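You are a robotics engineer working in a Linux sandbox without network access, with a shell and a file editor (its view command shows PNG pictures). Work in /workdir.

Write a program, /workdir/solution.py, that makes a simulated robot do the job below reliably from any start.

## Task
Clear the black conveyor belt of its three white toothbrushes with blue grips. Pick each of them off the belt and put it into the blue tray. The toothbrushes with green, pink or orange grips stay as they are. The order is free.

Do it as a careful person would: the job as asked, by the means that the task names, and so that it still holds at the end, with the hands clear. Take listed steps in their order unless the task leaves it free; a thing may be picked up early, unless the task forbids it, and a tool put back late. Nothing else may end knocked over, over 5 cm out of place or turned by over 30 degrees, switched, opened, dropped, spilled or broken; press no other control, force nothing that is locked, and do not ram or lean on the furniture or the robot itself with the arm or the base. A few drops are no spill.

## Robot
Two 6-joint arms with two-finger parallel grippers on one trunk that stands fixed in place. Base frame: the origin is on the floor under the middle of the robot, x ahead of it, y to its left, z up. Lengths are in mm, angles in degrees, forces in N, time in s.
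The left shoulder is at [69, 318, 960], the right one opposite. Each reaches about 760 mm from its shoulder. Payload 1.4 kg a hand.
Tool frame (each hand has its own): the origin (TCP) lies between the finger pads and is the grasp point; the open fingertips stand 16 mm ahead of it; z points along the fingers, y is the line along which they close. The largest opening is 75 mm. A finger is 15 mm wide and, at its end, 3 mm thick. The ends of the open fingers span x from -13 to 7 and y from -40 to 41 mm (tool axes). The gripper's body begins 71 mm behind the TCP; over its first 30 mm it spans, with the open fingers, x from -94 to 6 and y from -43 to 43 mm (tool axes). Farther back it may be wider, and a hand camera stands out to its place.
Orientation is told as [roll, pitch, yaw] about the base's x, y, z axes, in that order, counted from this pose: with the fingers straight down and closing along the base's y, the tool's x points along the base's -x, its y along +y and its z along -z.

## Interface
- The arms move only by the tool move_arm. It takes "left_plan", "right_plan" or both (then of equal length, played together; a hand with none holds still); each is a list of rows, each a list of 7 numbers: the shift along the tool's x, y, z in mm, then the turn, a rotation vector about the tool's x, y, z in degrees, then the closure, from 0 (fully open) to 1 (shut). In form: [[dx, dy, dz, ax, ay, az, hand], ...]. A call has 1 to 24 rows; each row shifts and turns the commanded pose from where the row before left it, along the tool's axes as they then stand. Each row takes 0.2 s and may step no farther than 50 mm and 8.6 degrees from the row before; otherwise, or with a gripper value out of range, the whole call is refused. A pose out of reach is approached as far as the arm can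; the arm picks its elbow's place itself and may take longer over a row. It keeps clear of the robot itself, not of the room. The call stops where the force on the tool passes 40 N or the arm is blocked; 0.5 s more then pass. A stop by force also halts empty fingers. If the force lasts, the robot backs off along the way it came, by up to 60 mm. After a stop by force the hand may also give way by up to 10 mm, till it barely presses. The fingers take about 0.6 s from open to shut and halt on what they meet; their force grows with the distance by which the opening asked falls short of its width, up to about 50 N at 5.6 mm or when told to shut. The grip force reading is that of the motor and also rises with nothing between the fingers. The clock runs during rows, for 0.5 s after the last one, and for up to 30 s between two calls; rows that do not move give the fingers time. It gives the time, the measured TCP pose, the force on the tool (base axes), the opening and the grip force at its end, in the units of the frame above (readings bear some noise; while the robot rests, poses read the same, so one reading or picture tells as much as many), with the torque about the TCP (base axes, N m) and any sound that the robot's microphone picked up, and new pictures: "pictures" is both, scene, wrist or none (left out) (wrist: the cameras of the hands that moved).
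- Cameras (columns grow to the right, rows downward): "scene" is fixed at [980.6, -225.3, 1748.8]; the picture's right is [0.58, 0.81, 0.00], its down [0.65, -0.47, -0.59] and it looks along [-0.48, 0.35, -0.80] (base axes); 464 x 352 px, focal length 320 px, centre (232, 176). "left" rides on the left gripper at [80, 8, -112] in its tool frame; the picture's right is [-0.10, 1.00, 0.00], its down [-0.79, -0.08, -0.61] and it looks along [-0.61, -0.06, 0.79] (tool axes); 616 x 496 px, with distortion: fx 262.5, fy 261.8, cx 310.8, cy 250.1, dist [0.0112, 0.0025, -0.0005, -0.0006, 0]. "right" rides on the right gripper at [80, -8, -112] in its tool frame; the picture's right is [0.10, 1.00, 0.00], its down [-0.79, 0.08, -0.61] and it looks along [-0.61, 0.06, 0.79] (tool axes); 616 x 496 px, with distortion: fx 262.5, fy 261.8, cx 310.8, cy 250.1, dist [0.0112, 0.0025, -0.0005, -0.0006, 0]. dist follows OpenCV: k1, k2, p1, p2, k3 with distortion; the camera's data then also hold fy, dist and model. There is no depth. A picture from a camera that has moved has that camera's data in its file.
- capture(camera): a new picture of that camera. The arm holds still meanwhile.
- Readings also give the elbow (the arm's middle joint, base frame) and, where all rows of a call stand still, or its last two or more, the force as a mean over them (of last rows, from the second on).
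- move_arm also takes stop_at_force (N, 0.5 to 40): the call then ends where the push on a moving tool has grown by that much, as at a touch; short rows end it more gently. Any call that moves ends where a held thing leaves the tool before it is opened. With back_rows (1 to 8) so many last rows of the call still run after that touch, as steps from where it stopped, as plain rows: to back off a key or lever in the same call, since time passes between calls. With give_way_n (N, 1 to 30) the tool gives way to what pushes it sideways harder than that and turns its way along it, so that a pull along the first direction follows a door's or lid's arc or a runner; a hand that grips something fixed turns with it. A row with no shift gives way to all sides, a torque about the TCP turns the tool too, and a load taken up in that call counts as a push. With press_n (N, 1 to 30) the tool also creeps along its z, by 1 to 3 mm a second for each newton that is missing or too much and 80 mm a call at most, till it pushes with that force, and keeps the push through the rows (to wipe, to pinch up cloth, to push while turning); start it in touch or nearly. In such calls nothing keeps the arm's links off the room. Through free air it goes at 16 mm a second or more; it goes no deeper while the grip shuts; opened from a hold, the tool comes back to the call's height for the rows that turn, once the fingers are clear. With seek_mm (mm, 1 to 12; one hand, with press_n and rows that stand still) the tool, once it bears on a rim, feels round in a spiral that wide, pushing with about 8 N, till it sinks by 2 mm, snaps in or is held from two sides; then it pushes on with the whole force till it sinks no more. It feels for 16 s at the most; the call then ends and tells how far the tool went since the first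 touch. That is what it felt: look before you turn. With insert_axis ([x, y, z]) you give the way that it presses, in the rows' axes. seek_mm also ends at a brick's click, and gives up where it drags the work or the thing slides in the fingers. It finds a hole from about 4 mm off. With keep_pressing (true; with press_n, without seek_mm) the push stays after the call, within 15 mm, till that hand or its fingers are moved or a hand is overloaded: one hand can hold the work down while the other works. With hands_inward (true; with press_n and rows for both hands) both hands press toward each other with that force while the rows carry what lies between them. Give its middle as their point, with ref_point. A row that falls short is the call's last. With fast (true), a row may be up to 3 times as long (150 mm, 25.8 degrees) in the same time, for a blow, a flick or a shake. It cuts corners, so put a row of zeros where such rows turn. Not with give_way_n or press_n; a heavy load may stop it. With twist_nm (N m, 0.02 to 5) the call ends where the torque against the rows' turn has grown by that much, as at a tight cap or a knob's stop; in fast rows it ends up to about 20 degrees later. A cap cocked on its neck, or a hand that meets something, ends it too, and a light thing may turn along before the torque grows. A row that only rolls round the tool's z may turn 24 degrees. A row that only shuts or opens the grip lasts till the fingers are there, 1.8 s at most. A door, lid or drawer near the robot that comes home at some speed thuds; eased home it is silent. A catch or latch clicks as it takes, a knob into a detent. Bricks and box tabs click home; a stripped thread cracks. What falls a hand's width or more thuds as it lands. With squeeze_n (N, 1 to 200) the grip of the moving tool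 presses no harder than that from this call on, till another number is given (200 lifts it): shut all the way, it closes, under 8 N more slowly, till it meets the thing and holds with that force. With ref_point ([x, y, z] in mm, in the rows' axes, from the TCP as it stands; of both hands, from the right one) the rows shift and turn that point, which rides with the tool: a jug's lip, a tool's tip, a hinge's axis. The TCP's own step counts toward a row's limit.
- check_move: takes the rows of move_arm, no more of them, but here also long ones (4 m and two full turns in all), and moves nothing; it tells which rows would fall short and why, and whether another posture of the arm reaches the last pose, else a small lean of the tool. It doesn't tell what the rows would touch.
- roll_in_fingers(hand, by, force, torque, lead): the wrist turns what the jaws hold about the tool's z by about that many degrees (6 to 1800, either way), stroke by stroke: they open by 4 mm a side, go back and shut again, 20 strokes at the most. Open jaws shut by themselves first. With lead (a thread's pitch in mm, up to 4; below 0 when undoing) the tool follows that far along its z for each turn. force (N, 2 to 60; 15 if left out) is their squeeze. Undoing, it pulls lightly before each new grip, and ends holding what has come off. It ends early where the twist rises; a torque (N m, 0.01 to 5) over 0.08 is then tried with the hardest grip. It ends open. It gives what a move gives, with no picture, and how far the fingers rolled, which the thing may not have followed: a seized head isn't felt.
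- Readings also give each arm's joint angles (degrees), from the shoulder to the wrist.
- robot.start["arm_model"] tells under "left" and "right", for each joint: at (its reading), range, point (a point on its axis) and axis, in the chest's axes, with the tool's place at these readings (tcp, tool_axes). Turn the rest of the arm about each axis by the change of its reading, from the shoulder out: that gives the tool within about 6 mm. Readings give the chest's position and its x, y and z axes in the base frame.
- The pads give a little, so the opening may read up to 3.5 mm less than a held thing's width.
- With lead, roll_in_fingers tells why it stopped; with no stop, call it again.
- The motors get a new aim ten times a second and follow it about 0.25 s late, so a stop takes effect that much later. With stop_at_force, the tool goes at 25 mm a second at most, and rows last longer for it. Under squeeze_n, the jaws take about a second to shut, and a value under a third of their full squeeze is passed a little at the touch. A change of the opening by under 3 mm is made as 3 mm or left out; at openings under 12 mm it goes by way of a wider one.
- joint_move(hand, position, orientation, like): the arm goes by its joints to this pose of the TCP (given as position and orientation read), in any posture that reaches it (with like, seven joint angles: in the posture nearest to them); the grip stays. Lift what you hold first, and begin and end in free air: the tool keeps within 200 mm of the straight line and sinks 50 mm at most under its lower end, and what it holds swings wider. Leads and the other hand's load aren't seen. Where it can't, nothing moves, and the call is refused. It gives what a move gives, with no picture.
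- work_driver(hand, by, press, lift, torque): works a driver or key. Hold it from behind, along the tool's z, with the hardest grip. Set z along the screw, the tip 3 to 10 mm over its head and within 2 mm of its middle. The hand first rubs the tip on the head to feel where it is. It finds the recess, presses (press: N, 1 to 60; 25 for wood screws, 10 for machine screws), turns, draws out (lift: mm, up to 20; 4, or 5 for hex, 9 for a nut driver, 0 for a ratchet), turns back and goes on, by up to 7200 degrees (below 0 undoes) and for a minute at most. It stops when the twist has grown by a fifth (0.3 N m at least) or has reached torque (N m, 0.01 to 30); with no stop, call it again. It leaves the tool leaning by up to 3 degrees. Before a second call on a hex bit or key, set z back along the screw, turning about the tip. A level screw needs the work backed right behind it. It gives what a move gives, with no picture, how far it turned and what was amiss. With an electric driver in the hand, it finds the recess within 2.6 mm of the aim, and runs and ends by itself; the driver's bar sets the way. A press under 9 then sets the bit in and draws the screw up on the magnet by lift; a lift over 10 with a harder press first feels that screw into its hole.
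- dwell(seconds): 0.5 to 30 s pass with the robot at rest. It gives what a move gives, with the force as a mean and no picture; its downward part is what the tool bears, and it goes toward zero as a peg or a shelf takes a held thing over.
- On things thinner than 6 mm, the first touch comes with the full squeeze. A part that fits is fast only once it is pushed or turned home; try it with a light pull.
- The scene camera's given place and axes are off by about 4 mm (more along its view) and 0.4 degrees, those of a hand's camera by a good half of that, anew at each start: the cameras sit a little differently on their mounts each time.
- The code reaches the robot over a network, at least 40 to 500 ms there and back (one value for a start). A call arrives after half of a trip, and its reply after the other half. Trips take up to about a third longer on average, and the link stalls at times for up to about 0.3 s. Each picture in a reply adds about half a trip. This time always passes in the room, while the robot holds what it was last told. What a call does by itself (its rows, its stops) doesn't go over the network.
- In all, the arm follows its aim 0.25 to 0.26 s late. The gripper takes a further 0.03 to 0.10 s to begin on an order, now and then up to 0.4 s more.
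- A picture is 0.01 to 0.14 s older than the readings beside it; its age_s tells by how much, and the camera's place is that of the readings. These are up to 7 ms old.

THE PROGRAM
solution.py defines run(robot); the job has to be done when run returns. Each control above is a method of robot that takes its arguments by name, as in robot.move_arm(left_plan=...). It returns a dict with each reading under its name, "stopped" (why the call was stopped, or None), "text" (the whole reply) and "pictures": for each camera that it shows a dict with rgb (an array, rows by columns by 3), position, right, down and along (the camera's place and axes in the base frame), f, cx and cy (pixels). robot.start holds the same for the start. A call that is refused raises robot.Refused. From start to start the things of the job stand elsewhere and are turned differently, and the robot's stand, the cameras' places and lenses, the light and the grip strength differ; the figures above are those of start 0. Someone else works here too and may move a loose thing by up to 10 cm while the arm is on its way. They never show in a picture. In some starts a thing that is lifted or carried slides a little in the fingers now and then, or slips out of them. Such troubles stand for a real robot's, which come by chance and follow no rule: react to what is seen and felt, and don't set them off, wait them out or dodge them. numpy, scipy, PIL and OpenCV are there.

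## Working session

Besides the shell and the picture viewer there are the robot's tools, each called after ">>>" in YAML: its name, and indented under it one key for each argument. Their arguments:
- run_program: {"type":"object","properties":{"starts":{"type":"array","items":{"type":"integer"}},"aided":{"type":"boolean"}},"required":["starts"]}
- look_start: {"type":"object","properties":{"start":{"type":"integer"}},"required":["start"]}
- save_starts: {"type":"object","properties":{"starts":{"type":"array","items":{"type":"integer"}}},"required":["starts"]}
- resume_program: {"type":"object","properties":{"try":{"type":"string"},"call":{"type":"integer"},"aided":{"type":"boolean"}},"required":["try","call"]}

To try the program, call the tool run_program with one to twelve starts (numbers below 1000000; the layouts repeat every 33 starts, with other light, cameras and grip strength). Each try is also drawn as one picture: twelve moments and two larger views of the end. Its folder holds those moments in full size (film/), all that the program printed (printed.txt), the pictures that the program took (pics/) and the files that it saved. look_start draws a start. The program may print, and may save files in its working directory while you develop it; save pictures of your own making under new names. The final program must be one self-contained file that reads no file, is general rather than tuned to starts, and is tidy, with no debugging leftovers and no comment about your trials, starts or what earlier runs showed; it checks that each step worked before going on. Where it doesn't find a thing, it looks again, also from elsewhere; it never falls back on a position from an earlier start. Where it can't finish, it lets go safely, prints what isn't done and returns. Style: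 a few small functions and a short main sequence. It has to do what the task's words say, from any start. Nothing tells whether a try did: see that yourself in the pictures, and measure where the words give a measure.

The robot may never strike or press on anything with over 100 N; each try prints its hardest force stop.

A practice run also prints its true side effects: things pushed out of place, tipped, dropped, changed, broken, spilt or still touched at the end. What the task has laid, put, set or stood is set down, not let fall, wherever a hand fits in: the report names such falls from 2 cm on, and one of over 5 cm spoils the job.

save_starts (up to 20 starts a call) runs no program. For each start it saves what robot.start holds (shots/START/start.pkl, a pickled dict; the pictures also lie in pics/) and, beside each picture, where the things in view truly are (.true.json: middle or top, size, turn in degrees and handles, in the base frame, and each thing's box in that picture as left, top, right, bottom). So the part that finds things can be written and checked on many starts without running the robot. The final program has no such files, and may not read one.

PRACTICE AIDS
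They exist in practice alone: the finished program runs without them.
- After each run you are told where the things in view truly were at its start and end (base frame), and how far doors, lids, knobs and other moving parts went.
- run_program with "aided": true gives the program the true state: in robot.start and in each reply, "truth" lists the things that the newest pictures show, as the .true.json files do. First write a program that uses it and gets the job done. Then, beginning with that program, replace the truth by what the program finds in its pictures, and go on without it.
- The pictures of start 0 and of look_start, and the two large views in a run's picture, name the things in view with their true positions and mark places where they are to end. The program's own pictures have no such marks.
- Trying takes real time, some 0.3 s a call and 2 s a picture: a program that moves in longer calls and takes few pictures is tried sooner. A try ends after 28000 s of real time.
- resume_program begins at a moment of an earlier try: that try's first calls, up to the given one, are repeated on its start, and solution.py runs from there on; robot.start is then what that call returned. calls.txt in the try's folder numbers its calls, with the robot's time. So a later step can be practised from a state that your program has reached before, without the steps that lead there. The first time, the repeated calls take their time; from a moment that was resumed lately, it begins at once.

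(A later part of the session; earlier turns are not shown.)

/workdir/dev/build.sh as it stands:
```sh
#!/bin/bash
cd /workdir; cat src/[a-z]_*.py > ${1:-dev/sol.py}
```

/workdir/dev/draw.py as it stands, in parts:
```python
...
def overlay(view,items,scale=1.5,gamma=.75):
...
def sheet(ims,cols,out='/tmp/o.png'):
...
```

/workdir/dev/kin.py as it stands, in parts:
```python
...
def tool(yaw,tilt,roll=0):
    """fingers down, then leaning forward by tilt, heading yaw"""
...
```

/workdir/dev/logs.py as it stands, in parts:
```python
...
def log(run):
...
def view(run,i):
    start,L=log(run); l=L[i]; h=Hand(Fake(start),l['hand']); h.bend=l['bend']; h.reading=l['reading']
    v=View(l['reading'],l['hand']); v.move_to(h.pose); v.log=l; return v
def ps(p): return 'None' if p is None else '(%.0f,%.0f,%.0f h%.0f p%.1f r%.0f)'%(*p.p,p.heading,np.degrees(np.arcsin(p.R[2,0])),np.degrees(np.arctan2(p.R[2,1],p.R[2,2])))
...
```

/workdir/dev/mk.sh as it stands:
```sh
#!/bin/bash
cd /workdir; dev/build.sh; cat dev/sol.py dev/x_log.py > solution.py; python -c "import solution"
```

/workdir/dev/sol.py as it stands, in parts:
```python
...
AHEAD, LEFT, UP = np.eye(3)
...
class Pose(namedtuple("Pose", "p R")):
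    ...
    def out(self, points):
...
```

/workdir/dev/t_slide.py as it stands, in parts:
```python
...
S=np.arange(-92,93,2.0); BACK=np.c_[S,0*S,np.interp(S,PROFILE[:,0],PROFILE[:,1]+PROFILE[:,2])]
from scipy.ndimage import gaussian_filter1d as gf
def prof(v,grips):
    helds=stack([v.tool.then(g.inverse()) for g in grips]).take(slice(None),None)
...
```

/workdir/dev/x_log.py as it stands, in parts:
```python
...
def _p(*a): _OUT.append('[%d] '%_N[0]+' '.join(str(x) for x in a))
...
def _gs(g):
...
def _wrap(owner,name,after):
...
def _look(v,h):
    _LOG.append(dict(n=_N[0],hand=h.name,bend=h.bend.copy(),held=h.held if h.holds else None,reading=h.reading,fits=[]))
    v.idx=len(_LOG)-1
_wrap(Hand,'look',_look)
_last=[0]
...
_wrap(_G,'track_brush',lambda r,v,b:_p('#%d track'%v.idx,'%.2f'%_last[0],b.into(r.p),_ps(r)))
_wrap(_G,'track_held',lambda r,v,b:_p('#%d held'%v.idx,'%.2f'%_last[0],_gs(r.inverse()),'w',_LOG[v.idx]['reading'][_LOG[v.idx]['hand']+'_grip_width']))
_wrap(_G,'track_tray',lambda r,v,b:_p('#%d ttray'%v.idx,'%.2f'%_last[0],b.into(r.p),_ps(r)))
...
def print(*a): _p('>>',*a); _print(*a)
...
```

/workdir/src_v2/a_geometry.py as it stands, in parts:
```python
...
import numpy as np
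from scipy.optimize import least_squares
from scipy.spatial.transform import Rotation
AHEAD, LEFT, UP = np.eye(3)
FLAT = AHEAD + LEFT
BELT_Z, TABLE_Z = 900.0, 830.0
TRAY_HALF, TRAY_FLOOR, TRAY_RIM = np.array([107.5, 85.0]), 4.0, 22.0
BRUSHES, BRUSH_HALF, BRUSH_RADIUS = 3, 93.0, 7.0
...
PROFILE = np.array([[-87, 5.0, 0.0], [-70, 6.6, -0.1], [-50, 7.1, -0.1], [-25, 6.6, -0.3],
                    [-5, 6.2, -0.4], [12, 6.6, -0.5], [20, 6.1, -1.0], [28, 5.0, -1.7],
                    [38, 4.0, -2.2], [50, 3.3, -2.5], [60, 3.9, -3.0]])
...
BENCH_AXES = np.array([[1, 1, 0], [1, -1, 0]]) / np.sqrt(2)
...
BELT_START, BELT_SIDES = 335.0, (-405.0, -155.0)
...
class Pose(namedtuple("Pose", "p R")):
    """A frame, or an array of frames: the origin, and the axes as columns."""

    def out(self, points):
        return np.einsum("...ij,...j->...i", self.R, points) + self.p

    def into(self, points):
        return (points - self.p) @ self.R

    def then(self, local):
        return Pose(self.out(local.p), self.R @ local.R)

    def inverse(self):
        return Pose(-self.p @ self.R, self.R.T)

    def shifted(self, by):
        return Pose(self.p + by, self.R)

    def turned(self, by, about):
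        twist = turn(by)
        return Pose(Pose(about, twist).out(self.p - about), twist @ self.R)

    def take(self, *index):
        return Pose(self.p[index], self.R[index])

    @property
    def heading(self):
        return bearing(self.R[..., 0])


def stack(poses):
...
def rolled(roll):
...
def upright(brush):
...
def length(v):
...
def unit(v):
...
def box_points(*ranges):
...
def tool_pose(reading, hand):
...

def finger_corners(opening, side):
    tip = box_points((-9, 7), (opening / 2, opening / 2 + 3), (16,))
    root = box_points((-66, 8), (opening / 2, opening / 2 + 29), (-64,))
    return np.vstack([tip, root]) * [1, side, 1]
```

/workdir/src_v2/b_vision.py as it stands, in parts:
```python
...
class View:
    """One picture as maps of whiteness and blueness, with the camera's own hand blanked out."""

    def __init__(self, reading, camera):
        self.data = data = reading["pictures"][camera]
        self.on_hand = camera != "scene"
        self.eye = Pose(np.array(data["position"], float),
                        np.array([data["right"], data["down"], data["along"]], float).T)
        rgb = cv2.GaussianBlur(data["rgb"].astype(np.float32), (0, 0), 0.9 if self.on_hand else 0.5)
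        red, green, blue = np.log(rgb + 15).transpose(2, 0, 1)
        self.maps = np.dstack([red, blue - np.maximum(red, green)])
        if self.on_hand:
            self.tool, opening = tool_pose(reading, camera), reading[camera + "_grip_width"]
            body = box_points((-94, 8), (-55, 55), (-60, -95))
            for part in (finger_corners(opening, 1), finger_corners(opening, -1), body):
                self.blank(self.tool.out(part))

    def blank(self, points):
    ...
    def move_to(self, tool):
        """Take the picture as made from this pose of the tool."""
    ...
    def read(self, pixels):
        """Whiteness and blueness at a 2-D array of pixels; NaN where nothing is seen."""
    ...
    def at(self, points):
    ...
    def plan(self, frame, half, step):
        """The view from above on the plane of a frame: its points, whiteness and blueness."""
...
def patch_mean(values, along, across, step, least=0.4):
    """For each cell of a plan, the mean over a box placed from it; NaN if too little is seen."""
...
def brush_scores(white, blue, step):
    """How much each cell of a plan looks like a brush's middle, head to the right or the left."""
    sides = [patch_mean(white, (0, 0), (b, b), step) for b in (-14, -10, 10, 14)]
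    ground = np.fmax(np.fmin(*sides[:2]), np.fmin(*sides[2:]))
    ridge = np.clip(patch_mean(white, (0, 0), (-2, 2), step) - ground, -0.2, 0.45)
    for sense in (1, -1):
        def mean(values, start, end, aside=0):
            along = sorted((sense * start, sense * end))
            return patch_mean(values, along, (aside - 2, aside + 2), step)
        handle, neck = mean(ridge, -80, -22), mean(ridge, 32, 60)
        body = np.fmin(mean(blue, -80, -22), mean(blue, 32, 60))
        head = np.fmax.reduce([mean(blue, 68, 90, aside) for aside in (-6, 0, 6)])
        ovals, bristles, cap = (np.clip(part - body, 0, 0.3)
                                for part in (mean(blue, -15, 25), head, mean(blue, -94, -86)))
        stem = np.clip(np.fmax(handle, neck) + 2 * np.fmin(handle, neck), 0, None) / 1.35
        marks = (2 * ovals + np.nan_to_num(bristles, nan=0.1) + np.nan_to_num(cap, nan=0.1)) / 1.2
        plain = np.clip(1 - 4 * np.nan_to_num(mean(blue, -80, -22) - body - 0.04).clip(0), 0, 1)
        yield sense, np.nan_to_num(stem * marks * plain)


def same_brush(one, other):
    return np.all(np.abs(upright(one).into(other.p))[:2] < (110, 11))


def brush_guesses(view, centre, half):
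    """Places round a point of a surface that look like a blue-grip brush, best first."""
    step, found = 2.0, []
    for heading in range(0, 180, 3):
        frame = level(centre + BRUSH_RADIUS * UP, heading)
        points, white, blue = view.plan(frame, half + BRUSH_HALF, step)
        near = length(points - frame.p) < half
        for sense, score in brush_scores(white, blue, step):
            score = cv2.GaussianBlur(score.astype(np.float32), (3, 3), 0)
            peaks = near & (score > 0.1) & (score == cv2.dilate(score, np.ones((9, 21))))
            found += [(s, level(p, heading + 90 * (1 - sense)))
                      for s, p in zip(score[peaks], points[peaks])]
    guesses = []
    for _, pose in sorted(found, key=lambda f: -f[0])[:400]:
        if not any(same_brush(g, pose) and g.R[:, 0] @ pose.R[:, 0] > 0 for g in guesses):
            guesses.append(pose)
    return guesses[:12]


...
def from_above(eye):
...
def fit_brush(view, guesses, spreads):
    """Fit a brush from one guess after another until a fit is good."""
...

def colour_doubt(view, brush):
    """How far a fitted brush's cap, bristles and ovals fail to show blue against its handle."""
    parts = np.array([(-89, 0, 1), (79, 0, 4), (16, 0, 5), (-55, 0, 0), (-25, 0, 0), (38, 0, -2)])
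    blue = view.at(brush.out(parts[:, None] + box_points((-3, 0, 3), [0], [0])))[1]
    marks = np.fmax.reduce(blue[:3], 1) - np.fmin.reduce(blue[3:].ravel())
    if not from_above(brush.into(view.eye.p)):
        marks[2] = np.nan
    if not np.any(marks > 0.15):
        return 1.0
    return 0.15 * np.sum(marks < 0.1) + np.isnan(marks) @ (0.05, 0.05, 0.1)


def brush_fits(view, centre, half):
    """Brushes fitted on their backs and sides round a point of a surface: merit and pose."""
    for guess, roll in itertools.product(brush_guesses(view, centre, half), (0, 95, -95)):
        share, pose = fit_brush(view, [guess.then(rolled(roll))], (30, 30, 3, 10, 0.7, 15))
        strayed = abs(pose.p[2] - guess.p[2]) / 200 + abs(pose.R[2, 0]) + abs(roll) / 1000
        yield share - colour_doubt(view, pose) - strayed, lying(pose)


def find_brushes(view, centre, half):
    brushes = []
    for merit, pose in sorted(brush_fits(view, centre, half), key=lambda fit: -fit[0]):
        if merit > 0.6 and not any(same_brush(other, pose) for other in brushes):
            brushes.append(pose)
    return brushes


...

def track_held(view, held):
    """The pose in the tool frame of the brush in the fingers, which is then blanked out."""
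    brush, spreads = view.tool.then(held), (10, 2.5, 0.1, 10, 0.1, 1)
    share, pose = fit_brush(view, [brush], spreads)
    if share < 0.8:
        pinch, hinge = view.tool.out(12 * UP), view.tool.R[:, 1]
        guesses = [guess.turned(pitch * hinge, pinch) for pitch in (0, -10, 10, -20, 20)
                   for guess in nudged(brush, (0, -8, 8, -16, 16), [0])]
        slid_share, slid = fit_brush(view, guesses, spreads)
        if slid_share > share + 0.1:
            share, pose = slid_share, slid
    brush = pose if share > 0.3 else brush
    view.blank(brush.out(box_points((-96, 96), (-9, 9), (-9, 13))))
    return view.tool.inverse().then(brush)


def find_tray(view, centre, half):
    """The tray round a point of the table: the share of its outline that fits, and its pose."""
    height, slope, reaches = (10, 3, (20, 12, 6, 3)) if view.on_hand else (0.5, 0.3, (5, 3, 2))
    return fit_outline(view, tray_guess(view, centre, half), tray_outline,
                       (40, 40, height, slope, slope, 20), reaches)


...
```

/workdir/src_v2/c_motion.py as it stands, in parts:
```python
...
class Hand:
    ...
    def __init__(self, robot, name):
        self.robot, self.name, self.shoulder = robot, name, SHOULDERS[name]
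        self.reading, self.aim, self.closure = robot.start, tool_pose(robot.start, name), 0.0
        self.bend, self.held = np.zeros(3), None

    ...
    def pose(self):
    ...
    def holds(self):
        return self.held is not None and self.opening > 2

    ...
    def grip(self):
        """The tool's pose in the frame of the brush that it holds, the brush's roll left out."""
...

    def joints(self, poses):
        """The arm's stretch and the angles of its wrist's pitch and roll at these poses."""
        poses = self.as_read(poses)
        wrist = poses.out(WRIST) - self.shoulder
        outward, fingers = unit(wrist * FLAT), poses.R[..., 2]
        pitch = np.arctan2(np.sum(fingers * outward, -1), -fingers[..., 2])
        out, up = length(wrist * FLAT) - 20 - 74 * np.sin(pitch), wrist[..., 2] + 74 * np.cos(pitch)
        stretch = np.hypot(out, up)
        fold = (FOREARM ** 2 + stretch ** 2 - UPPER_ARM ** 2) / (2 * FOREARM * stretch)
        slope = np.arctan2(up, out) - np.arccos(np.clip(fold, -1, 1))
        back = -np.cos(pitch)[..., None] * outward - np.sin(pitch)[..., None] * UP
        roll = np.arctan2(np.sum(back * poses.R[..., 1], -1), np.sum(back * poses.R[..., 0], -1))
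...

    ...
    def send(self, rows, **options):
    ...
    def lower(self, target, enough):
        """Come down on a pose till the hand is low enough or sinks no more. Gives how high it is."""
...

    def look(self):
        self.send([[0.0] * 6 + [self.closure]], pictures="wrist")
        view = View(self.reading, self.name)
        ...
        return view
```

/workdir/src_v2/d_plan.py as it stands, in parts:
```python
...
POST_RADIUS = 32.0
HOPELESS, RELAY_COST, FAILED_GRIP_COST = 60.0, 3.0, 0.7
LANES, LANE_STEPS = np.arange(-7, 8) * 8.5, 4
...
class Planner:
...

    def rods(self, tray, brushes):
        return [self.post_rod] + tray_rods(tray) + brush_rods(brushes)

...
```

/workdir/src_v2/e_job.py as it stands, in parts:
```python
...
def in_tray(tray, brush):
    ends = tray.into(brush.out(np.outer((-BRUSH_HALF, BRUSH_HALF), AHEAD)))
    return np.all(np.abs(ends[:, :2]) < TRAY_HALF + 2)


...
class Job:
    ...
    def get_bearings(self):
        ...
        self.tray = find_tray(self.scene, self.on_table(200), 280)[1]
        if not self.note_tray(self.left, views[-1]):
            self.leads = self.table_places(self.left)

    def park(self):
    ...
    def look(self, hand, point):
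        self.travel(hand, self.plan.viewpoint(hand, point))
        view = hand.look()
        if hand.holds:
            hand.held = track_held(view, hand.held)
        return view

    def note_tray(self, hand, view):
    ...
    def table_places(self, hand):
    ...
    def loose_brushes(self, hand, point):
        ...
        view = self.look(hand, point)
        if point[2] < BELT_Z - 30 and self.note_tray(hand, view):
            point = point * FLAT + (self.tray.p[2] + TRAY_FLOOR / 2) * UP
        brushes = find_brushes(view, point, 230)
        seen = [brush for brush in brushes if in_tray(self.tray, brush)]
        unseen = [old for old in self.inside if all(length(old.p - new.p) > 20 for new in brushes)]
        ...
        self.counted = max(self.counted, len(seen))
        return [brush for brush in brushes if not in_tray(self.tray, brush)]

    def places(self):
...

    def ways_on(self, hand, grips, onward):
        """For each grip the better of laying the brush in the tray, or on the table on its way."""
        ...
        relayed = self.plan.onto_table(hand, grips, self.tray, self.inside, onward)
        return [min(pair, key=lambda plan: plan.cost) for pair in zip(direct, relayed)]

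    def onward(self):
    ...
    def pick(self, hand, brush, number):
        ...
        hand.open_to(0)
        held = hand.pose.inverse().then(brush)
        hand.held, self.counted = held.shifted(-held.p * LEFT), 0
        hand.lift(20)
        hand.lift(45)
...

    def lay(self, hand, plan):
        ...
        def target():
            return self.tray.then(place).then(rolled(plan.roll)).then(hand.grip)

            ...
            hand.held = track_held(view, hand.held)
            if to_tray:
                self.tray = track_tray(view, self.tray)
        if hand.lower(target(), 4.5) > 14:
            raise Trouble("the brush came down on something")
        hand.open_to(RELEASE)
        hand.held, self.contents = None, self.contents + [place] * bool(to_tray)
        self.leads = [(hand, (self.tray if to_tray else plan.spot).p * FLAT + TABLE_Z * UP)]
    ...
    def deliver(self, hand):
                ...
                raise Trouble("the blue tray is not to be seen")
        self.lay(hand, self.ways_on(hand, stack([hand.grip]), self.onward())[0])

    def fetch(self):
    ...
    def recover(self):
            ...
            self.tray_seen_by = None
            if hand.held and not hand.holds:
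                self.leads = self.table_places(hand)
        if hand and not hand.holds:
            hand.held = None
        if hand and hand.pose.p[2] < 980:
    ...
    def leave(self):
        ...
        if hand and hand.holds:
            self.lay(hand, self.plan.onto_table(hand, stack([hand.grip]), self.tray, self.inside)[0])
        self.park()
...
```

View /tmp/o.png

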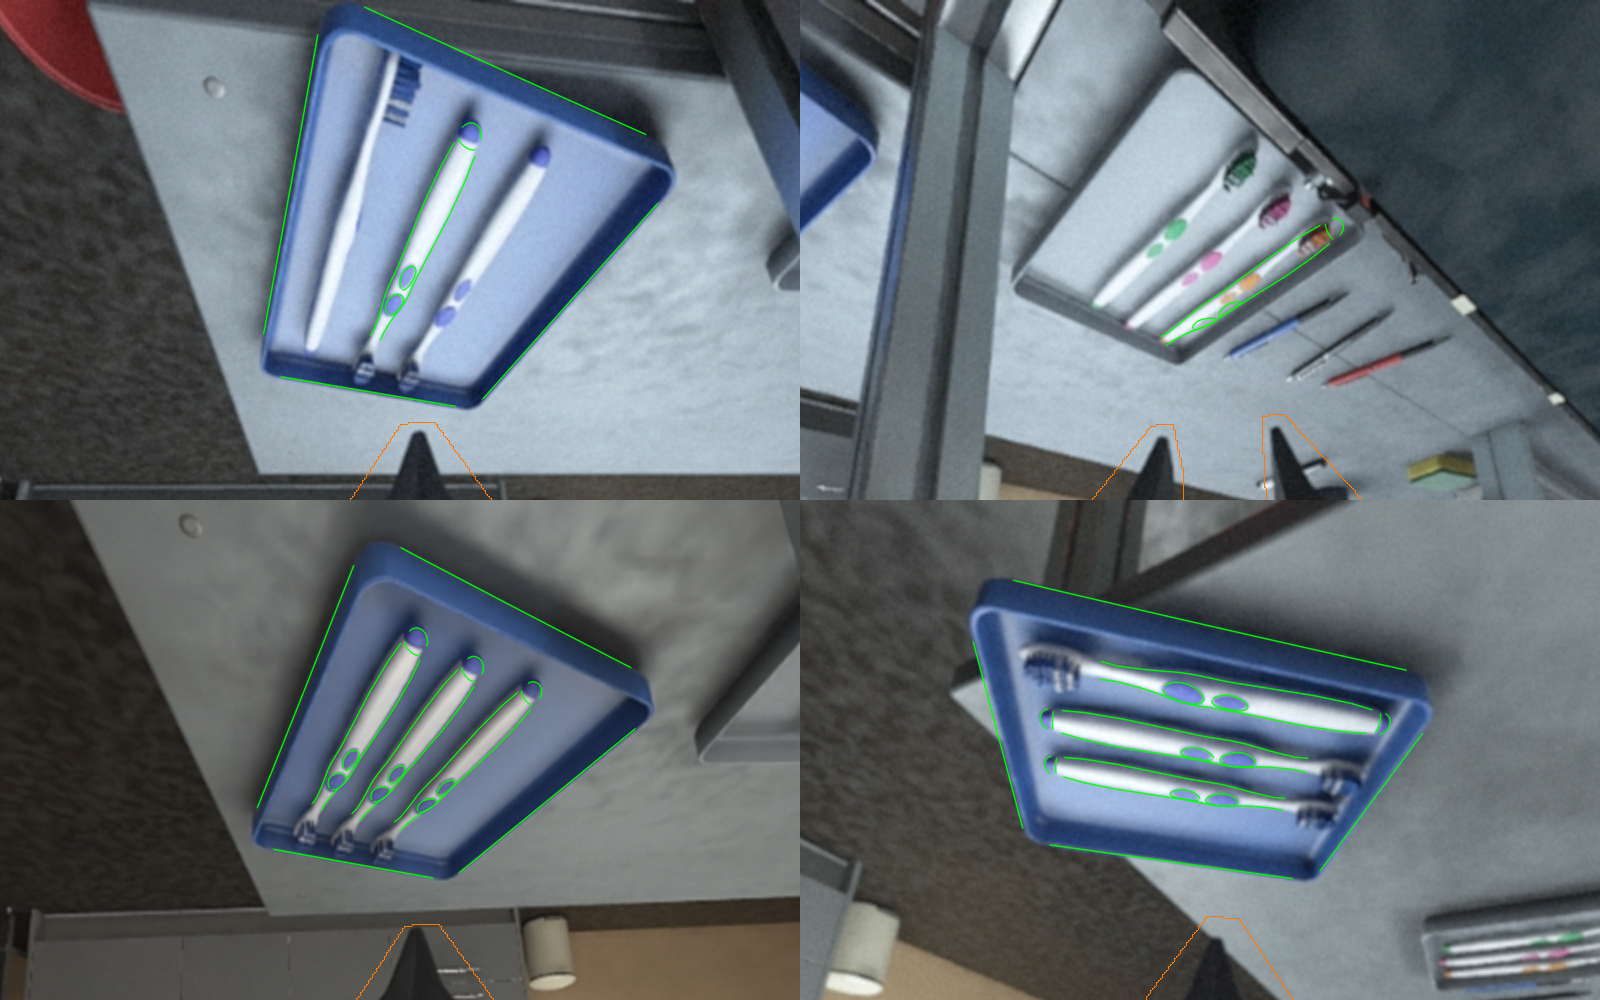

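```bash
cd /workdir && nproc && cat > dev/t_reg.py <<'EOF'
import sys,re,os; os.environ['OMP_NUM_THREADS']='1'; os.environ['OPENBLAS_NUM_THREADS']='1'; sys.path.insert(0,'/workdir/dev')
from logs import *
from multiprocessing import Pool
cv2.setNumThreads(1)
def one(a):
    run,i=a; v=view(run,i); B=[]; t=time.process_time()
    for m,p in sorted(brush_fits(v,v.log['centre'],230),key=lambda f:-f[0]):
        if m>.4 and not any(same_brush(o[1],p) for o in B): B.append((m,p))
    return run,i,v.log['centre'][2],B,[f[1]-.08 for f in v.log['fits'] if f[0][0]=='b'],time.process_time()-t
if __name__=='__main__':
    jobs=[]
    for run in sys.argv[1:]:
        run,*only=run.split(':')
        jobs+=[(run,i) for i,l in enumerate(log(run)[1]) if 'centre' in l and (not only or str(i) in only[0].split(','))]
    with Pool(os.cpu_count()) as P: R=P.map(one,jobs)
    for run,i,z,B,old,t in R:
        print(run[-2:],i,'BT'[int(z<870)],' '.join('%.0f'%(100*m) for m in old),'->',' '.join('%.0f%s'%(100*m,'' if m>.72 else ps(p)) for m,p in B),end=' | ')
    print('\ntime',np.mean([r[-1] for r in R]))
EOF
python - <<'EOF'
s=open('/workdir/src/b_vision.py').read()
a=s.index('def colour_doubt'); b=s.index('def brush_fits')
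s=s[:a]+'''def colour_doubt(view, brush):
    """How far a fitted brush fails to be white with blue cap, bristles and ovals."""
    along = view.at(brush.out(np.outer(np.arange(-84, 60, 2), AHEAD))[None])[1]
    along = along[np.isfinite(along)]
    if along.size < 25:
        return 1.0
    white = np.percentile(along, 35)
    parts = np.array([(-89, 0, 1), (79, 0, 4), (16, 0, 5)])
    blue = view.at(brush.out(parts[:, None] + box_points((-3, 0, 3), [0], [0])))[1]
    marks = np.fmax.reduce(blue, 1) - white
    if not from_above(brush.into(view.eye.p)):
        marks[2] = np.nan
    if np.sum(along < white - 0.15) > 3 or not np.any(marks > 0.12):
        return 1.0
    return 0.15 * np.sum(marks < 0.07) + np.isnan(marks) @ (0.05, 0.05, 0.1)


'''+s[b:]
s=s.replace('''    sides = [patch_mean(white, (0, 0), (b, b), step) for b in (-14, -10, 10, 14)]
''','''    white = white - blue
    sides = [patch_mean(white, (0, 0), (b, b), step) for b in (-14, -10, 10, 14)]
''')
open('/workdir/src/b_vision.py','w').write(s)
EOF
dev/build.sh; time python dev/t_reg.py 013_start{0,1,2,3,4,5}
```

```text
2
t0 4 B 90 88 87 -> 90 88 87 | t0 7 B 87 86 84 -> 87 86 84 | t0 12 T 91 -> 91 | t0 13 T 91 -> 91 | t0 21 T 69 58 -> 73 69(708,-57,834 h-33 p0.0 r-7) | t0 22 B 92 88 -> 92 88 | t0 28 T 91 -> 91 | t0 29 T 92 -> 92 | t1 4 B 92 88 85 -> 92 88 85 | t1 9 T 77 -> 77 | t1 10 B 88 84 -> 88 84 | t1 15 T 74 73 -> 77 77 | t1 16 B 84 -> 84 | t1 18 B 47 ->  | t1 19 B 57 -> 57(493,562,909 h-121 p0.0 r94) | t1 20 B 59 -> 43(492,556,909 h-121 p0.0 r117) | t1 21 B 77 -> 77 | t1 26 T 79 -> 77 | t1 27 B  ->  | t1 28 B 60 ->  | t1 30 B 61 ->  | t1 32 B 55 ->  | t1 33 B  ->  | t1 34 B 57 ->  | t1 35 B  ->  | t1 36 T 77 -> 77 | t1 37 T 78 -> 78 | t1 38 T 45 -> 45(536,13,842 h-60 p0.0 r11) | t1 39 T 63 60 50 ->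 69(466,-2,845 h120 p0.0 r-4) 63(505,7,845 h-59 p0.0 r10) 60(535,25,845 h-59 p0.0 r6) | t1 40 T 62 62 -> 62(507,5,844 h-59 p0.0 r10) 62(537,23,844 h-59 p0.0 r5) | t1 41 T 62 62 -> 62(537,20,848 h-60 p0.0 r9) 62(508,3,847 h-60 p0.0 r9) 42(483,-22,846 h122 p0.0 r19) | t2 4 B 96 90 90 -> 96 90 90 | t2 12 T 86 -> 86 | t2 13 B 92 90 -> 92 90 | t2 18 T 86 84 -> 86 84 | t2 19 B 89 -> 89 | t2 24 T 88 87 85 -> 89 87 85 | t2 25 B  ->  | t3 4 B 89 86 85 -> 89 86 85 | t3 9 T 90 -> 90 | t3 10 B 85 84 -> 85 84 | t3 15 T 87 82 -> 91 82 | t3 16 B 84 48 -> 84 | t3 35 T 88 82 73 -> 88 82 72 | t3 36 B 57 ->  | t4 4 B 92 90 88 -> 92 90 88 | t4 9 T 93 -> 93 | t4 10 T 88 -> 88 | t4 15 T 85 -> 85 | t4 16 B 91 88 -> 91 88 | t4 19 B 88 86 -> 88 86 | t4 25 T 93 -> 93 | t4 26 T 90 -> 90 | t4 31 T 88 84 -> 88 84 | t4 32 B 87 -> 87 | t4 38 T 91 59 -> 91 59(602,-174,841 h103 p0.0 r110) | t4 39 T 83 47 -> 83 47(620,-151,829 h100 p0.0 r4) | t4 44 T 84 84 71 -> 85 84 71(569,-166,839 h-79 p0.0 r12) 48(558,-179,852 h92 p0.0 r-1) | t4 45 B  ->  | t5 4 B 96 89 86 -> 96 89 86 | t5 11 T 69 -> 69(626,-64,842 h-93 p0.0 r3) | t5 12 B 90 84 -> 90 84 | t5 15 B 94 68 -> 94 83 | t5 20 T 70 69 -> 70(579,-73,835 h-85 p0.0 r19) 69(632,-76,837 h82 p0.0 r9) | t5 21 B 85 -> 85 | t5 32 T 94 88 72 -> 94 88 72(451,-10,834 h105 p0.0 r-8) | t5 33 T 74 69 64 60 -> 74 70(625,49,841 h90 p0.0 r11) 67(564,-57,842 h-77 p0.0 r31) 60(612,-66,845 h83 p0.0 r13) | t5 38 T 76 68 66 -> 76 68(664,-41,851 h99 p0.0 r12) 66(558,-58,847 h-81 p0.0 r10) | t5 39 B  ->  | 
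time 4.5509161363188415
real	2m45.803s
user	5m13.342s
sys	0m1.993s
```

```bash
cd /workdir && cat > dev/t_dbg.py <<'EOF'
import sys; sys.path.insert(0,'/workdir/dev')
from logs import *
ims=[]
for a in sys.argv[1:]:
    run,i=a.split(':'); v=view(run,int(i)); c=v.log['centre']; items=[]; print(a)
    for g in brush_guesses(v,c,230)[:7]:
        out=[]
        for roll in (0,95,-95):
            sh,p=fit_brush(v,[g.then(rolled(roll))],(30,30,3,10,.7,15)); out.append((sh,colour_doubt(v,p),p))
        b=max(out,key=lambda o:o[0]-o[1]); 
        print('  ',ps(g),' '.join('%.2f-%.2f'%o[:2] for o in out),ps(b[2]))
        if b[0]>.45: items.append((b[2],brush_outline,(0,255,0) if b[0]-b[1]>.6 else (0,0,255)))
    ims.append(overlay(v,items,2,.9)[:500,200:1000])
sheet(ims,2)
EOF
python dev/t_dbg.py 013_start1:26 013_start1:19 013_start1:20 013_start5:33
```

```text
013_start1:26
   (459,81,838 h123 p0.0 r0) 0.42-0.05 0.63-0.15 0.62-0.15 (461,84,839 h119 p-0.5 r106)
   (455,82,838 h-51 p0.0 r0) 0.30-0.05 0.32-1.00 0.43-0.15 (468,75,838 h-64 p2.6 r-119)
   (485,106,838 h-54 p0.0 r0) 0.27-0.05 0.27-1.00 0.36-1.00 (485,104,838 h-52 p0.2 r17)
   (461,92,838 h-66 p0.0 r0) 0.23-0.05 0.30-0.15 0.31-1.00 (459,98,839 h-70 p-0.2 r4)
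   (475,102,838 h-39 p0.0 r0) 0.28-0.05 0.20-1.00 0.35-1.00 (484,104,838 h-49 p-1.5 r16)
   (490,121,838 h-69 p0.0 r0) 0.24-0.20 0.26-1.00 0.32-1.00 (491,117,838 h-67 p-0.1 r-7)
   (519,-12,838 h-54 p0.0 r0) 0.80-0.00 0.75-0.00 0.79-0.10 (508,-1,841 h-59 p1.1 r3)
013_start1:19
   (496,566,907 h-120 p0.0 r0) 0.62-0.30 0.79-0.10 0.77-0.10 (493,562,909 h-121 p-0.4 r94)
   (502,570,907 h57 p0.0 r0) 0.41-0.30 0.60-0.25 0.66-0.10 (498,568,910 h59 p0.5 r-107)
   (560,387,907 h135 p0.0 r0) 0.43-1.00 0.53-1.00 0.57-1.00 (565,383,909 h134 p-0.5 r-104)
   (670,514,907 h120 p0.0 r0) 0.45-1.00 0.46-0.10 0.36-0.00 (670,521,906 h116 p-1.0 r-63)
   (594,334,907 h-63 p0.0 r0) 0.18-1.00 0.23-1.00 0.20-1.00 (588,326,909 h-65 p-0.0 r97)
   (650,506,907 h141 p0.0 r0) 0.21-1.00 0.25-1.00 0.23-1.00 (626,506,905 h155 p0.9 r102)
   (664,477,907 h153 p0.0 r0) 0.23-1.00 0.26-1.00 0.22-1.00 (632,501,906 h152 p0.1 r97)
013_start1:20
   (495,561,907 h-120 p0.0 r0) 0.65-1.00 0.80-0.25 0.74-1.00 (492,556,909 h-121 p-0.9 r117)
   (502,568,907 h57 p0.0 r0) 0.46-0.30 0.54-0.25 0.59-0.10 (497,564,910 h58 p0.9 r-101)
   (404,261,907 h-42 p0.0 r0) 0.41-0.30 0.43-1.00 0.49-0.15 (391,270,912 h-46 p0.0 r-97)
   (642,493,907 h132 p0.0 r0) 0.30-1.00 0.43-0.10 0.24-1.00 (634,494,906 h136 p-0.8 r69)
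   (442,244,907 h-45 p0.0 r0) 0.37-0.30 0.44-0.25 0.38-0.25 (432,254,906 h-45 p-0.2 r92)
   (584,331,907 h-48 p0.0 r0) 0.60-1.00 0.58-1.00 0.71-1.00 (587,330,907 h-48 p0.1 r-108)
   (412,254,907 h141 p0.0 r0) 0.25-0.20 0.30-0.25 0.27-1.00 (394,268,911 h137 p-0.7 r106)
013_start5:33
   (437,1,843 h105 p0.0 r0) 0.75-0.00 0.79-0.10 0.75-0.00 (436,-2,844 h105 p0.5 r-9)
   (564,-56,843 h-84 p0.0 r0) 0.64-0.00 0.85-0.00 0.73-0.10 (564,-57,842 h-77 p-4.7 r31)
   (622,49,843 h90 p0.0 r0) 0.80-0.15 0.73-0.15 0.84-0.15 (624,48,842 h88 p0.2 r-112)
   (567,46,843 h-102 p0.0 r0) 0.35-0.15 0.35-0.15 0.41-0.25 (552,46,842 h-88 p0.6 r99)
   (619,54,843 h-84 p0.0 r0) 0.39-0.05 0.52-0.05 0.56-0.15 (624,58,842 h-95 p-0.0 r96)
   (553,44,843 h96 p0.0 r0) 0.54-0.15 0.55-0.25 0.69-0.25 (551,42,841 h98 p-0.6 r-117)
   (636,57,843 h-105 p0.0 r0) 0.44-0.05 0.51-0.05 0.52-1.00 (625,57,842 h-97 p0.3 r97)
```

View /tmp/o.png

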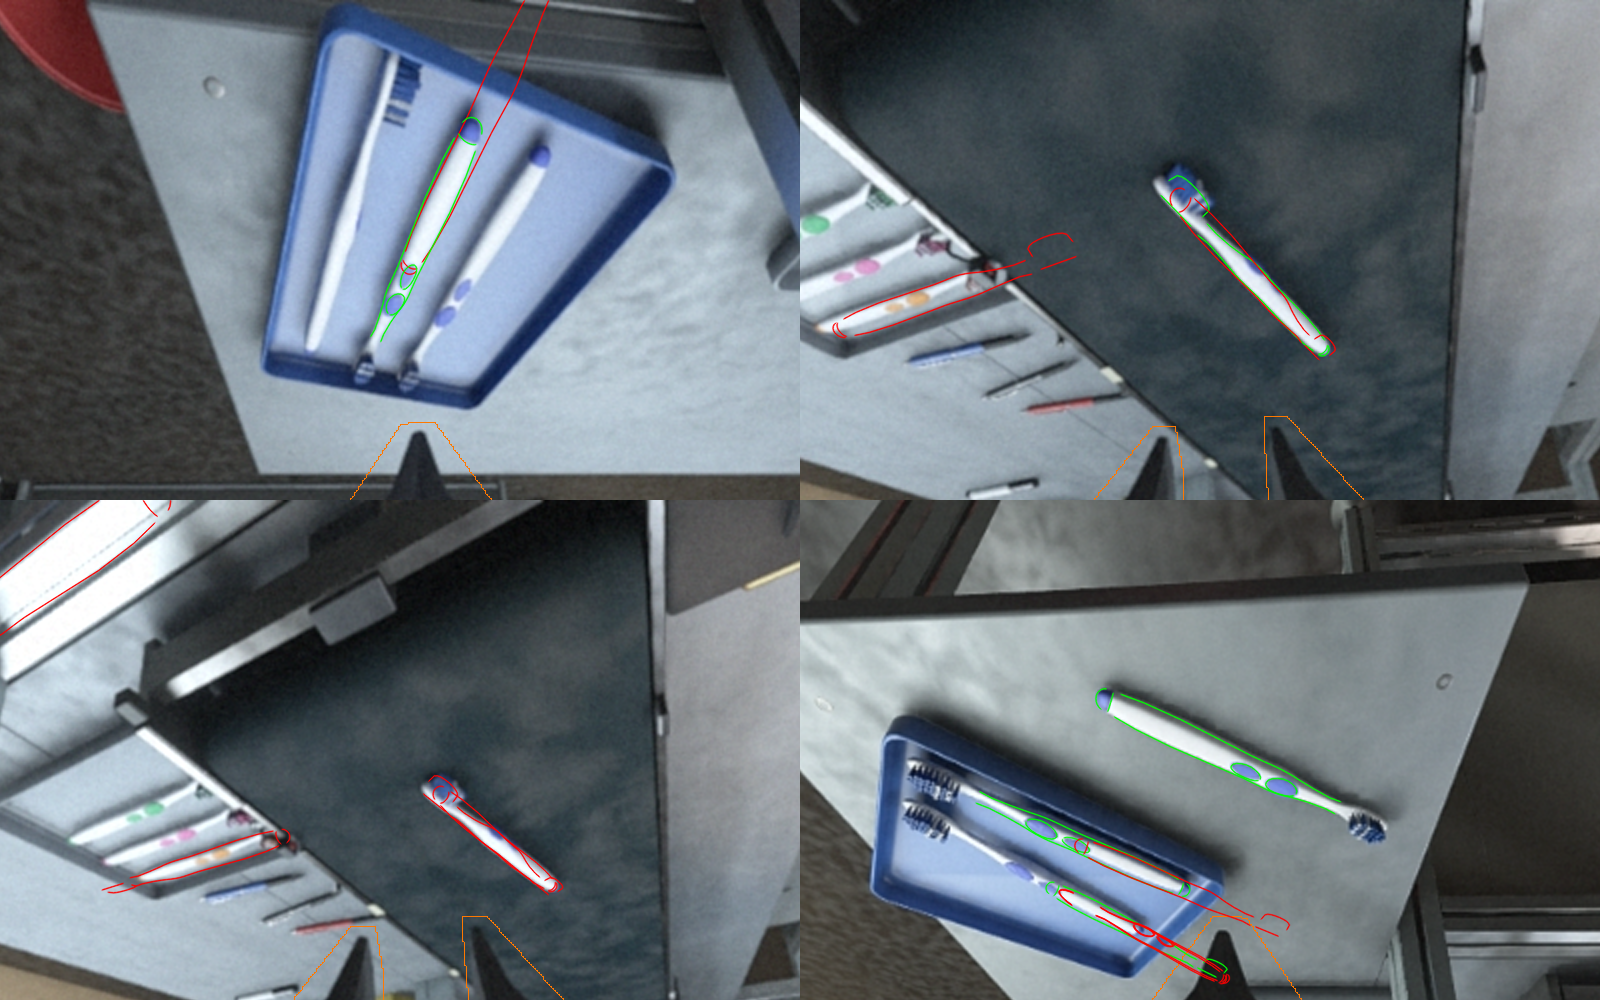

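```bash
cd /workdir && python - <<'EOF'
def sub(f,*pairs):
    s=open(f).read()
    for a,b in pairs:
        assert s.count(a)==1,(f,a,s.count(a)); s=s.replace(a,b)
    open(f,'w').write(s)
def cut(f,a,b,new):
    s=open(f).read(); i=s.index(a); j=s.index(b,i) if b else len(s); open(f,'w').write(s[:i]+new+s[j:])
V='src/b_vision.py'
sub(V,
('"""One picture as maps of whiteness and blueness, with the camera\'s own hand blanked out."""','"""One picture as maps of whiteness and blueness."""'),
('''        if self.on_hand:
            self.tool, opening = tool_pose(reading, camera), reading[camera + "_grip_width"]
            body = box_points((-94, 8), (-55, 55), (-60, -95))
            for part in (finger_corners(opening, 1), finger_corners(opening, -1), body):
                self.blank(self.tool.out(part))
''','''        self.tool = tool_pose(reading, camera) if self.on_hand else None
'''),
('''def same_brush(one, other):
    return np.all(np.abs(upright(one).into(other.p))[:2] < (110, 11))
''','''def same_brush(one, other, along=130):
    return np.all(np.abs(upright(one).into(other.p))[:2] < (along, 11))
'''),
('same_brush(g, pose) and','same_brush(g, pose, 45) and'),
('guesses[:12]','guesses[:16]'),
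('''        stem = np.clip(np.fmax(handle, neck) + 2 * np.fmin(handle, neck), 0, None) / 1.35
''','''        stem = np.clip(np.fmax(handle, neck) + 4 * np.fmin(handle, neck), 0, None) / 2.25
'''),
('''def find_brushes(view, centre, half):''','''def find_brushes(view, centre, half, least):'''),
('merit > 0.6 and','merit > least and'),
)
cut(V,'def track_held','def find_tray','''class Hold:
    """The tool's pose on the brush that it holds, kept up to date from the brush's blue marks."""

    PLACES = np.arange(-92.0, 93, 2)
    BACK = np.c_[PLACES, 0 * PLACES, np.interp(PLACES, PROFILE[:, 0], PROFILE[:, 1:].sum(1))]
    SLIDES = box_points(np.arange(-20, 21, 2), np.arange(-21, 22, 3))

    def __init__(self, grip, view):
        self.first = self.grip = grip
        self.pattern, self.failures = self.patterns(view, [grip])[0], 0

    def patterns(self, view, grips):
        """For each grip the run of blueness where the brush's back would then be."""
        brushes = stack([view.tool.then(grip.inverse()) for grip in grips]).take(slice(None), None)
        blue = np.fmax.reduce([view.at(brushes.out(self.BACK + y * LEFT))[1] for y in (-2, 0, 2)])
        blue = np.nan_to_num(blue).clip(0, 0.45)
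        return unit(gaussian_filter1d(blue, 1) - gaussian_filter1d(blue, 6) + 1e-9)

    def slid(self, shift, pitch):
        pinch = self.first.out(9 * UP) * AHEAD
        return self.first.turned(pitch * LEFT, pinch).shifted(shift * AHEAD)

    def check(self, view):
        """Follow a slide in the fingers, but never so far that the hand would lie flat."""
        match = self.patterns(view, [self.slid(*slide) for slide in self.SLIDES]) @ self.pattern
        best = np.argmax(match - 0.1 * length(self.SLIDES / 10).clip(0, 1) - 0.005 * length(self.SLIDES))
        if match[best] > 0.75:
            shift, pitch = self.SLIDES[best]
            tilt = np.degrees(np.arcsin(self.first.R[0, 2]))
            self.grip = self.slid(shift, tilt - np.clip(tilt - pitch, -43, 43))


''')
sub('src/a_geometry.py',('from scipy.optimize','from scipy.ndimage import gaussian_filter1d\nfrom scipy.optimize'))
cut('src/a_geometry.py','def finger_corners',None,'''def hand_corners(opening):
    """The corners of the two fingers and of the gripper's body, in the tool frame."""
    tip = box_points((-9, 7), (opening / 2, opening / 2 + 3), (16,))
    root = box_points((-66, 8), (opening / 2, opening / 2 + 29), (-64,))
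    finger = np.vstack([tip, root])
    return finger, finger * [1, -1, 1], box_points((-94, 8), (-55, 55), (-60, -95))

''')
M='src/c_motion.py'
sub(M,('self.bend, self.held =','self.bend, self.hold ='),('self.held is not None','self.hold is not None'))
cut(M,'    @property\n    def grip','    def joints','')
cut(M,'    def look(self)',None,'''    def picture(self):
        self.send([[0.0] * 6 + [self.closure]], pictures="wrist")
        view = View(self.reading, self.name)
        view.move_to(self.pose)
        return view

    def look(self):
        """A picture with the hand and what it holds blanked out."""
        view, parts = self.picture(), hand_corners(self.opening)
        if self.holds:
            self.hold.check(view)
            parts += (self.hold.grip.into(box_points((-96, 96), (-10, 10), (-9, 13))),)
        for corners in parts:
            view.blank(view.tool.out(corners))
        return view

''')
J='src/e_job.py'
sub(J,
('TRAY_HALF + 2)','TRAY_HALF + 6)'),
('''        if not self.note_tray(self.left, views[-1]):
            self.leads = self.table_places(self.left)
''','''        if not self.note_tray(None, views[-1]):
            self.leads = self.table_places(self.left)
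'''),
('''        view = hand.look()
        if hand.holds:
            hand.held = track_held(view, hand.held)
        return view
''','''        return hand.look()
'''),
('''        if point[2] < BELT_Z - 30 and self.note_tray(hand, view):
            point = point * FLAT + (self.tray.p[2] + TRAY_FLOOR / 2) * UP
        brushes = find_brushes(view, point, 230)
''','''        if point[2] == BELT_Z:
            return list(filter(self.plan.lies_on_belt, find_brushes(view, point, 230, 0.45)))
        if self.note_tray(hand, view):
            point = point * FLAT + (self.tray.p[2] + TRAY_FLOOR / 2) * UP
        brushes = find_brushes(view, point, 230, 0.6)
'''),
('''        return [brush for brush in brushes if not in_tray(self.tray, brush)]
''','''        return [brush for brush in brushes if not in_tray(self.tray, brush)][:max(0, BRUSHES - len(seen))]
'''),
('''    def ways_on(self, hand, grips, onward):''','''    def ways_on(self, hand, grips, onward, detour=0):'''),
('''        return [min(pair, key=lambda plan: plan.cost) for pair in zip(direct, relayed)]
''','''        return [one if one.cost + detour < other.cost or other.cost >= HOPELESS else other
                for one, other in zip(direct, relayed)]
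'''),
('''        held = hand.pose.inverse().then(brush)
        hand.held, self.counted = held.shifted(-held.p * LEFT), 0
''','''        hand.hold, self.counted = Hold(grip, hand.picture()), 0
'''),
('.then(hand.grip)','.then(hand.hold.grip)'),
('''            hand.held = track_held(view, hand.held)
            if to_tray''','''            if to_tray'''),
('''        if hand.lower(target(), 4.5) > 14:
''','''        if hand.lower(target(), 4.5 if to_tray else -12) > (12 if to_tray else 18):
            hand.hold.failures += 1
'''),
('hand.held, self.contents = None','hand.hold, self.contents = None'),
('''        self.lay(hand, self.ways_on(hand, stack([hand.grip]), self.onward())[0])
''','''        detour = FAILED_LAY_COST * hand.hold.failures
        self.lay(hand, self.ways_on(hand, stack([hand.hold.grip]), self.onward(), detour)[0])
'''),
('if hand.held and not','if hand.hold and not'),
('hand.held = None','hand.hold = None'),
('stack([hand.grip]), self.tray','stack([hand.hold.grip]), self.tray'),
)
sub('src/d_plan.py',('HOPELESS, RELAY_COST, FAILED_GRIP_COST = 60.0, 3.0, 0.7','HOPELESS, RELAY_COST, FAILED_GRIP_COST, FAILED_LAY_COST = 60.0, 3.0, 0.7, 4.0'),
('''    def rods(self, tray, brushes):''','''    def lies_on_belt(self, brush):
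        along, across = BENCH_AXES @ (brush.p - self.corner)
        return along > BELT_START - 30 and BELT_SIDES[0] - 10 < across < BELT_SIDES[1] + 10

    def rods(self, tray, brushes):'''))
L='dev/x_log.py'
sub(L,("held=h.held if h.holds else None","held=h.hold.grip if h.holds else None"),
("_wrap(Hand,'look',_look)","_wrap(Hand,'picture',_look)"),
("_wrap(_G,'track_held',lambda r,v,b:_p('#%d held'%v.idx,'%.2f'%_last[0],_gs(r.inverse()),'w',_LOG[v.idx]['reading'][_LOG[v.idx]['hand']+'_grip_width']))",
 "_wrap(Hold,'check',lambda r,h,v:np.abs(h.grip.p-h.first.p).max()>.1 and _p('#%d held'%v.idx,'%.2f'%(h.patterns(v,[h.grip])[0]@h.pattern),_gs(h.grip),'nominal %.2f'%(h.patterns(v,[h.first])[0]@h.pattern)))"))
sub('dev/logs.py',("v.log=l; return v","v.log=l\n    for c in hand_corners(h.opening): v.blank(v.tool.out(c))\n    return v"))
EOF
dev/mk.sh; python dev/t_reg.py 013_start0:21 013_start1:19,20,26,27,28,36,37,38,39,40,41 013_start3:35 013_start4:38,39,44 013_start5:11,20,32,33,38
```

```text
t0 21 T 69 58 -> 73 66(709,-57,834 h-31 p0.0 r-12) | t1 19 B 57 -> 57(493,562,909 h-121 p0.0 r94) | t1 20 B 59 -> 43(492,556,909 h-121 p0.0 r117) | t1 26 T 79 -> 79 77 | t1 27 B  ->  | t1 28 B 60 ->  | t1 36 T 77 -> 77 68(538,17,841 h-60 p0.0 r5) | t1 37 T 78 -> 78 76 | t1 38 T 45 -> 45(536,13,842 h-60 p0.0 r11) | t1 39 T 63 60 50 -> 69(466,-2,845 h120 p0.0 r-4) 63(505,7,845 h-59 p0.0 r10) 60(535,25,845 h-59 p0.0 r6) | t1 40 T 62 62 -> 62(507,5,844 h-59 p0.0 r10) 62(537,23,844 h-59 p0.0 r5) 44(485,-27,841 h-58 p0.0 r-99) | t1 41 T 62 62 -> 62(537,20,848 h-60 p0.0 r9) 62(508,3,847 h-60 p0.0 r9) 42(483,-22,846 h122 p0.0 r19) | t3 35 T 88 82 73 -> 88 82 72 | t4 38 T 91 59 -> 91 59(602,-174,841 h103 p0.0 r110) | t4 39 T 83 47 -> 83 47(620,-151,829 h100 p0.0 r4) | t4 44 T 84 84 71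 -> 84 84 71(569,-166,839 h-79 p0.0 r12) 48(558,-179,852 h92 p0.0 r-1) | t5 11 T 69 -> 69(626,-64,842 h-93 p0.0 r3) | t5 20 T 70 69 -> 70(579,-73,835 h-85 p0.0 r19) 69(628,-61,841 h-92 p0.0 r2) 51(563,-83,835 h99 p0.0 r42) | t5 32 T 94 88 72 -> 94 89 72(451,-10,834 h105 p0.0 r-8) | t5 33 T 74 69 64 60 -> 74 70(625,49,841 h90 p0.0 r11) 67(564,-57,842 h-77 p0.0 r31) 59(612,-66,845 h83 p0.0 r14) | t5 38 T 76 68 66 -> 76 68(664,-41,851 h99 p0.0 r12) 66(558,-58,847 h-81 p0.0 r10) | 
time 5.434317332714285
```

```bash
cd /workdir && sed -i 's/\[:7\]/[:16]/; s/^        print(.  .,ps(g)/        if b[0]>.6: print("  ",ps(g)/; s/if b\[0\]>.45/if b[0]>.6/' dev/t_dbg.py && python dev/t_dbg.py 013_start1:26 013_start4:39 013_start5:38 013_start5:33
```

```text
013_start1:26
   (459,81,838 h123 p0.0 r0) 0.42-0.05 0.63-0.15 0.62-0.15 (461,84,839 h119 p-0.5 r106)
   (513,-5,838 h-57 p0.0 r0) 0.80-0.00 0.72-0.00 0.76-0.10 (508,-1,841 h-59 p1.1 r4)
   (543,15,838 h-60 p0.0 r0) 0.82-0.00 0.80-0.00 0.76-0.10 (539,18,840 h-60 p1.1 r4)
013_start4:39
   (477,33,835 h-138 p0.0 r0) 0.84-0.00 0.67-0.10 0.68-0.10 (473,29,836 h-138 p0.4 r2)
   (613,-146,835 h-78 p0.0 r0) 0.55-0.15 0.71-0.15 0.67-0.25 (607,-143,841 h-84 p1.1 r58)
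   (550,98,835 h42 p0.0 r0) 0.58-0.20 0.71-0.15 0.71-0.15 (549,96,834 h42 p-0.0 r95)
   (612,-147,835 h105 p0.0 r0) 0.67-0.15 0.62-0.25 0.54-0.15 (620,-151,829 h100 p1.1 r4)
   (297,38,835 h135 p0.0 r0) 0.40-1.00 0.61-1.00 0.39-1.00 (293,45,836 h135 p0.2 r99)
   (244,93,835 h138 p0.0 r0) 0.45-1.00 0.65-1.00 0.63-1.00 (248,90,836 h135 p0.1 r99)
013_start5:38
   (617,-47,845 h-96 p0.0 r0) 0.77-0.00 0.60-0.00 0.69-0.10 (614,-51,846 h-93 p-0.6 r9)
   (562,-53,845 h-84 p0.0 r0) 0.68-0.00 0.57-0.00 0.73-0.10 (558,-58,847 h-81 p-0.6 r10)
   (671,-40,845 h99 p0.0 r0) 0.81-0.10 0.81-0.10 0.68-0.00 (664,-41,851 h99 p0.2 r12)
   (615,-61,845 h81 p0.0 r0) 0.55-0.15 0.68-0.25 0.52-0.30 (611,-66,845 h84 p0.4 r108)
013_start5:33
   (437,1,843 h105 p0.0 r0) 0.75-0.00 0.79-0.10 0.75-0.00 (436,-2,844 h105 p0.5 r-9)
   (622,49,843 h90 p0.0 r0) 0.80-0.15 0.73-0.15 0.84-0.15 (624,48,842 h88 p0.2 r-112)
   (564,-56,843 h-84 p0.0 r0) 0.64-0.00 0.85-0.00 0.73-0.10 (564,-57,842 h-77 p-4.7 r31)
   (553,44,843 h96 p0.0 r0) 0.54-0.15 0.55-0.25 0.69-0.25 (551,42,841 h98 p-0.6 r-117)
   (619,-49,843 h-96 p0.0 r0) 0.66-0.00 0.81-0.00 0.56-0.10 (618,-52,842 h-91 p-3.1 r26)
   (634,56,843 h78 p0.0 r0) 0.87-0.15 0.72-0.15 0.51-0.05 (625,49,841 h90 p0.9 r11)
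   (618,-64,843 h81 p0.0 r0) 0.71-0.10 0.43-0.25 0.54-0.15 (612,-66,845 h83 p0.5 r14)
   (566,-69,843 h93 p0.0 r0) 0.67-0.00 0.54-0.25 0.59-0.15 (556,-70,848 h90 p0.1 r-6)
   (567,37,843 h81 p0.0 r0) 0.56-0.15 0.57-0.25 0.67-0.25 (549,41,842 h96 p-2.6 r-115)
   (609,45,843 h105 p0.0 r0) 0.80-0.15 0.68-0.15 0.85-0.15 (626,50,842 h92 p3.4 r-124)
```

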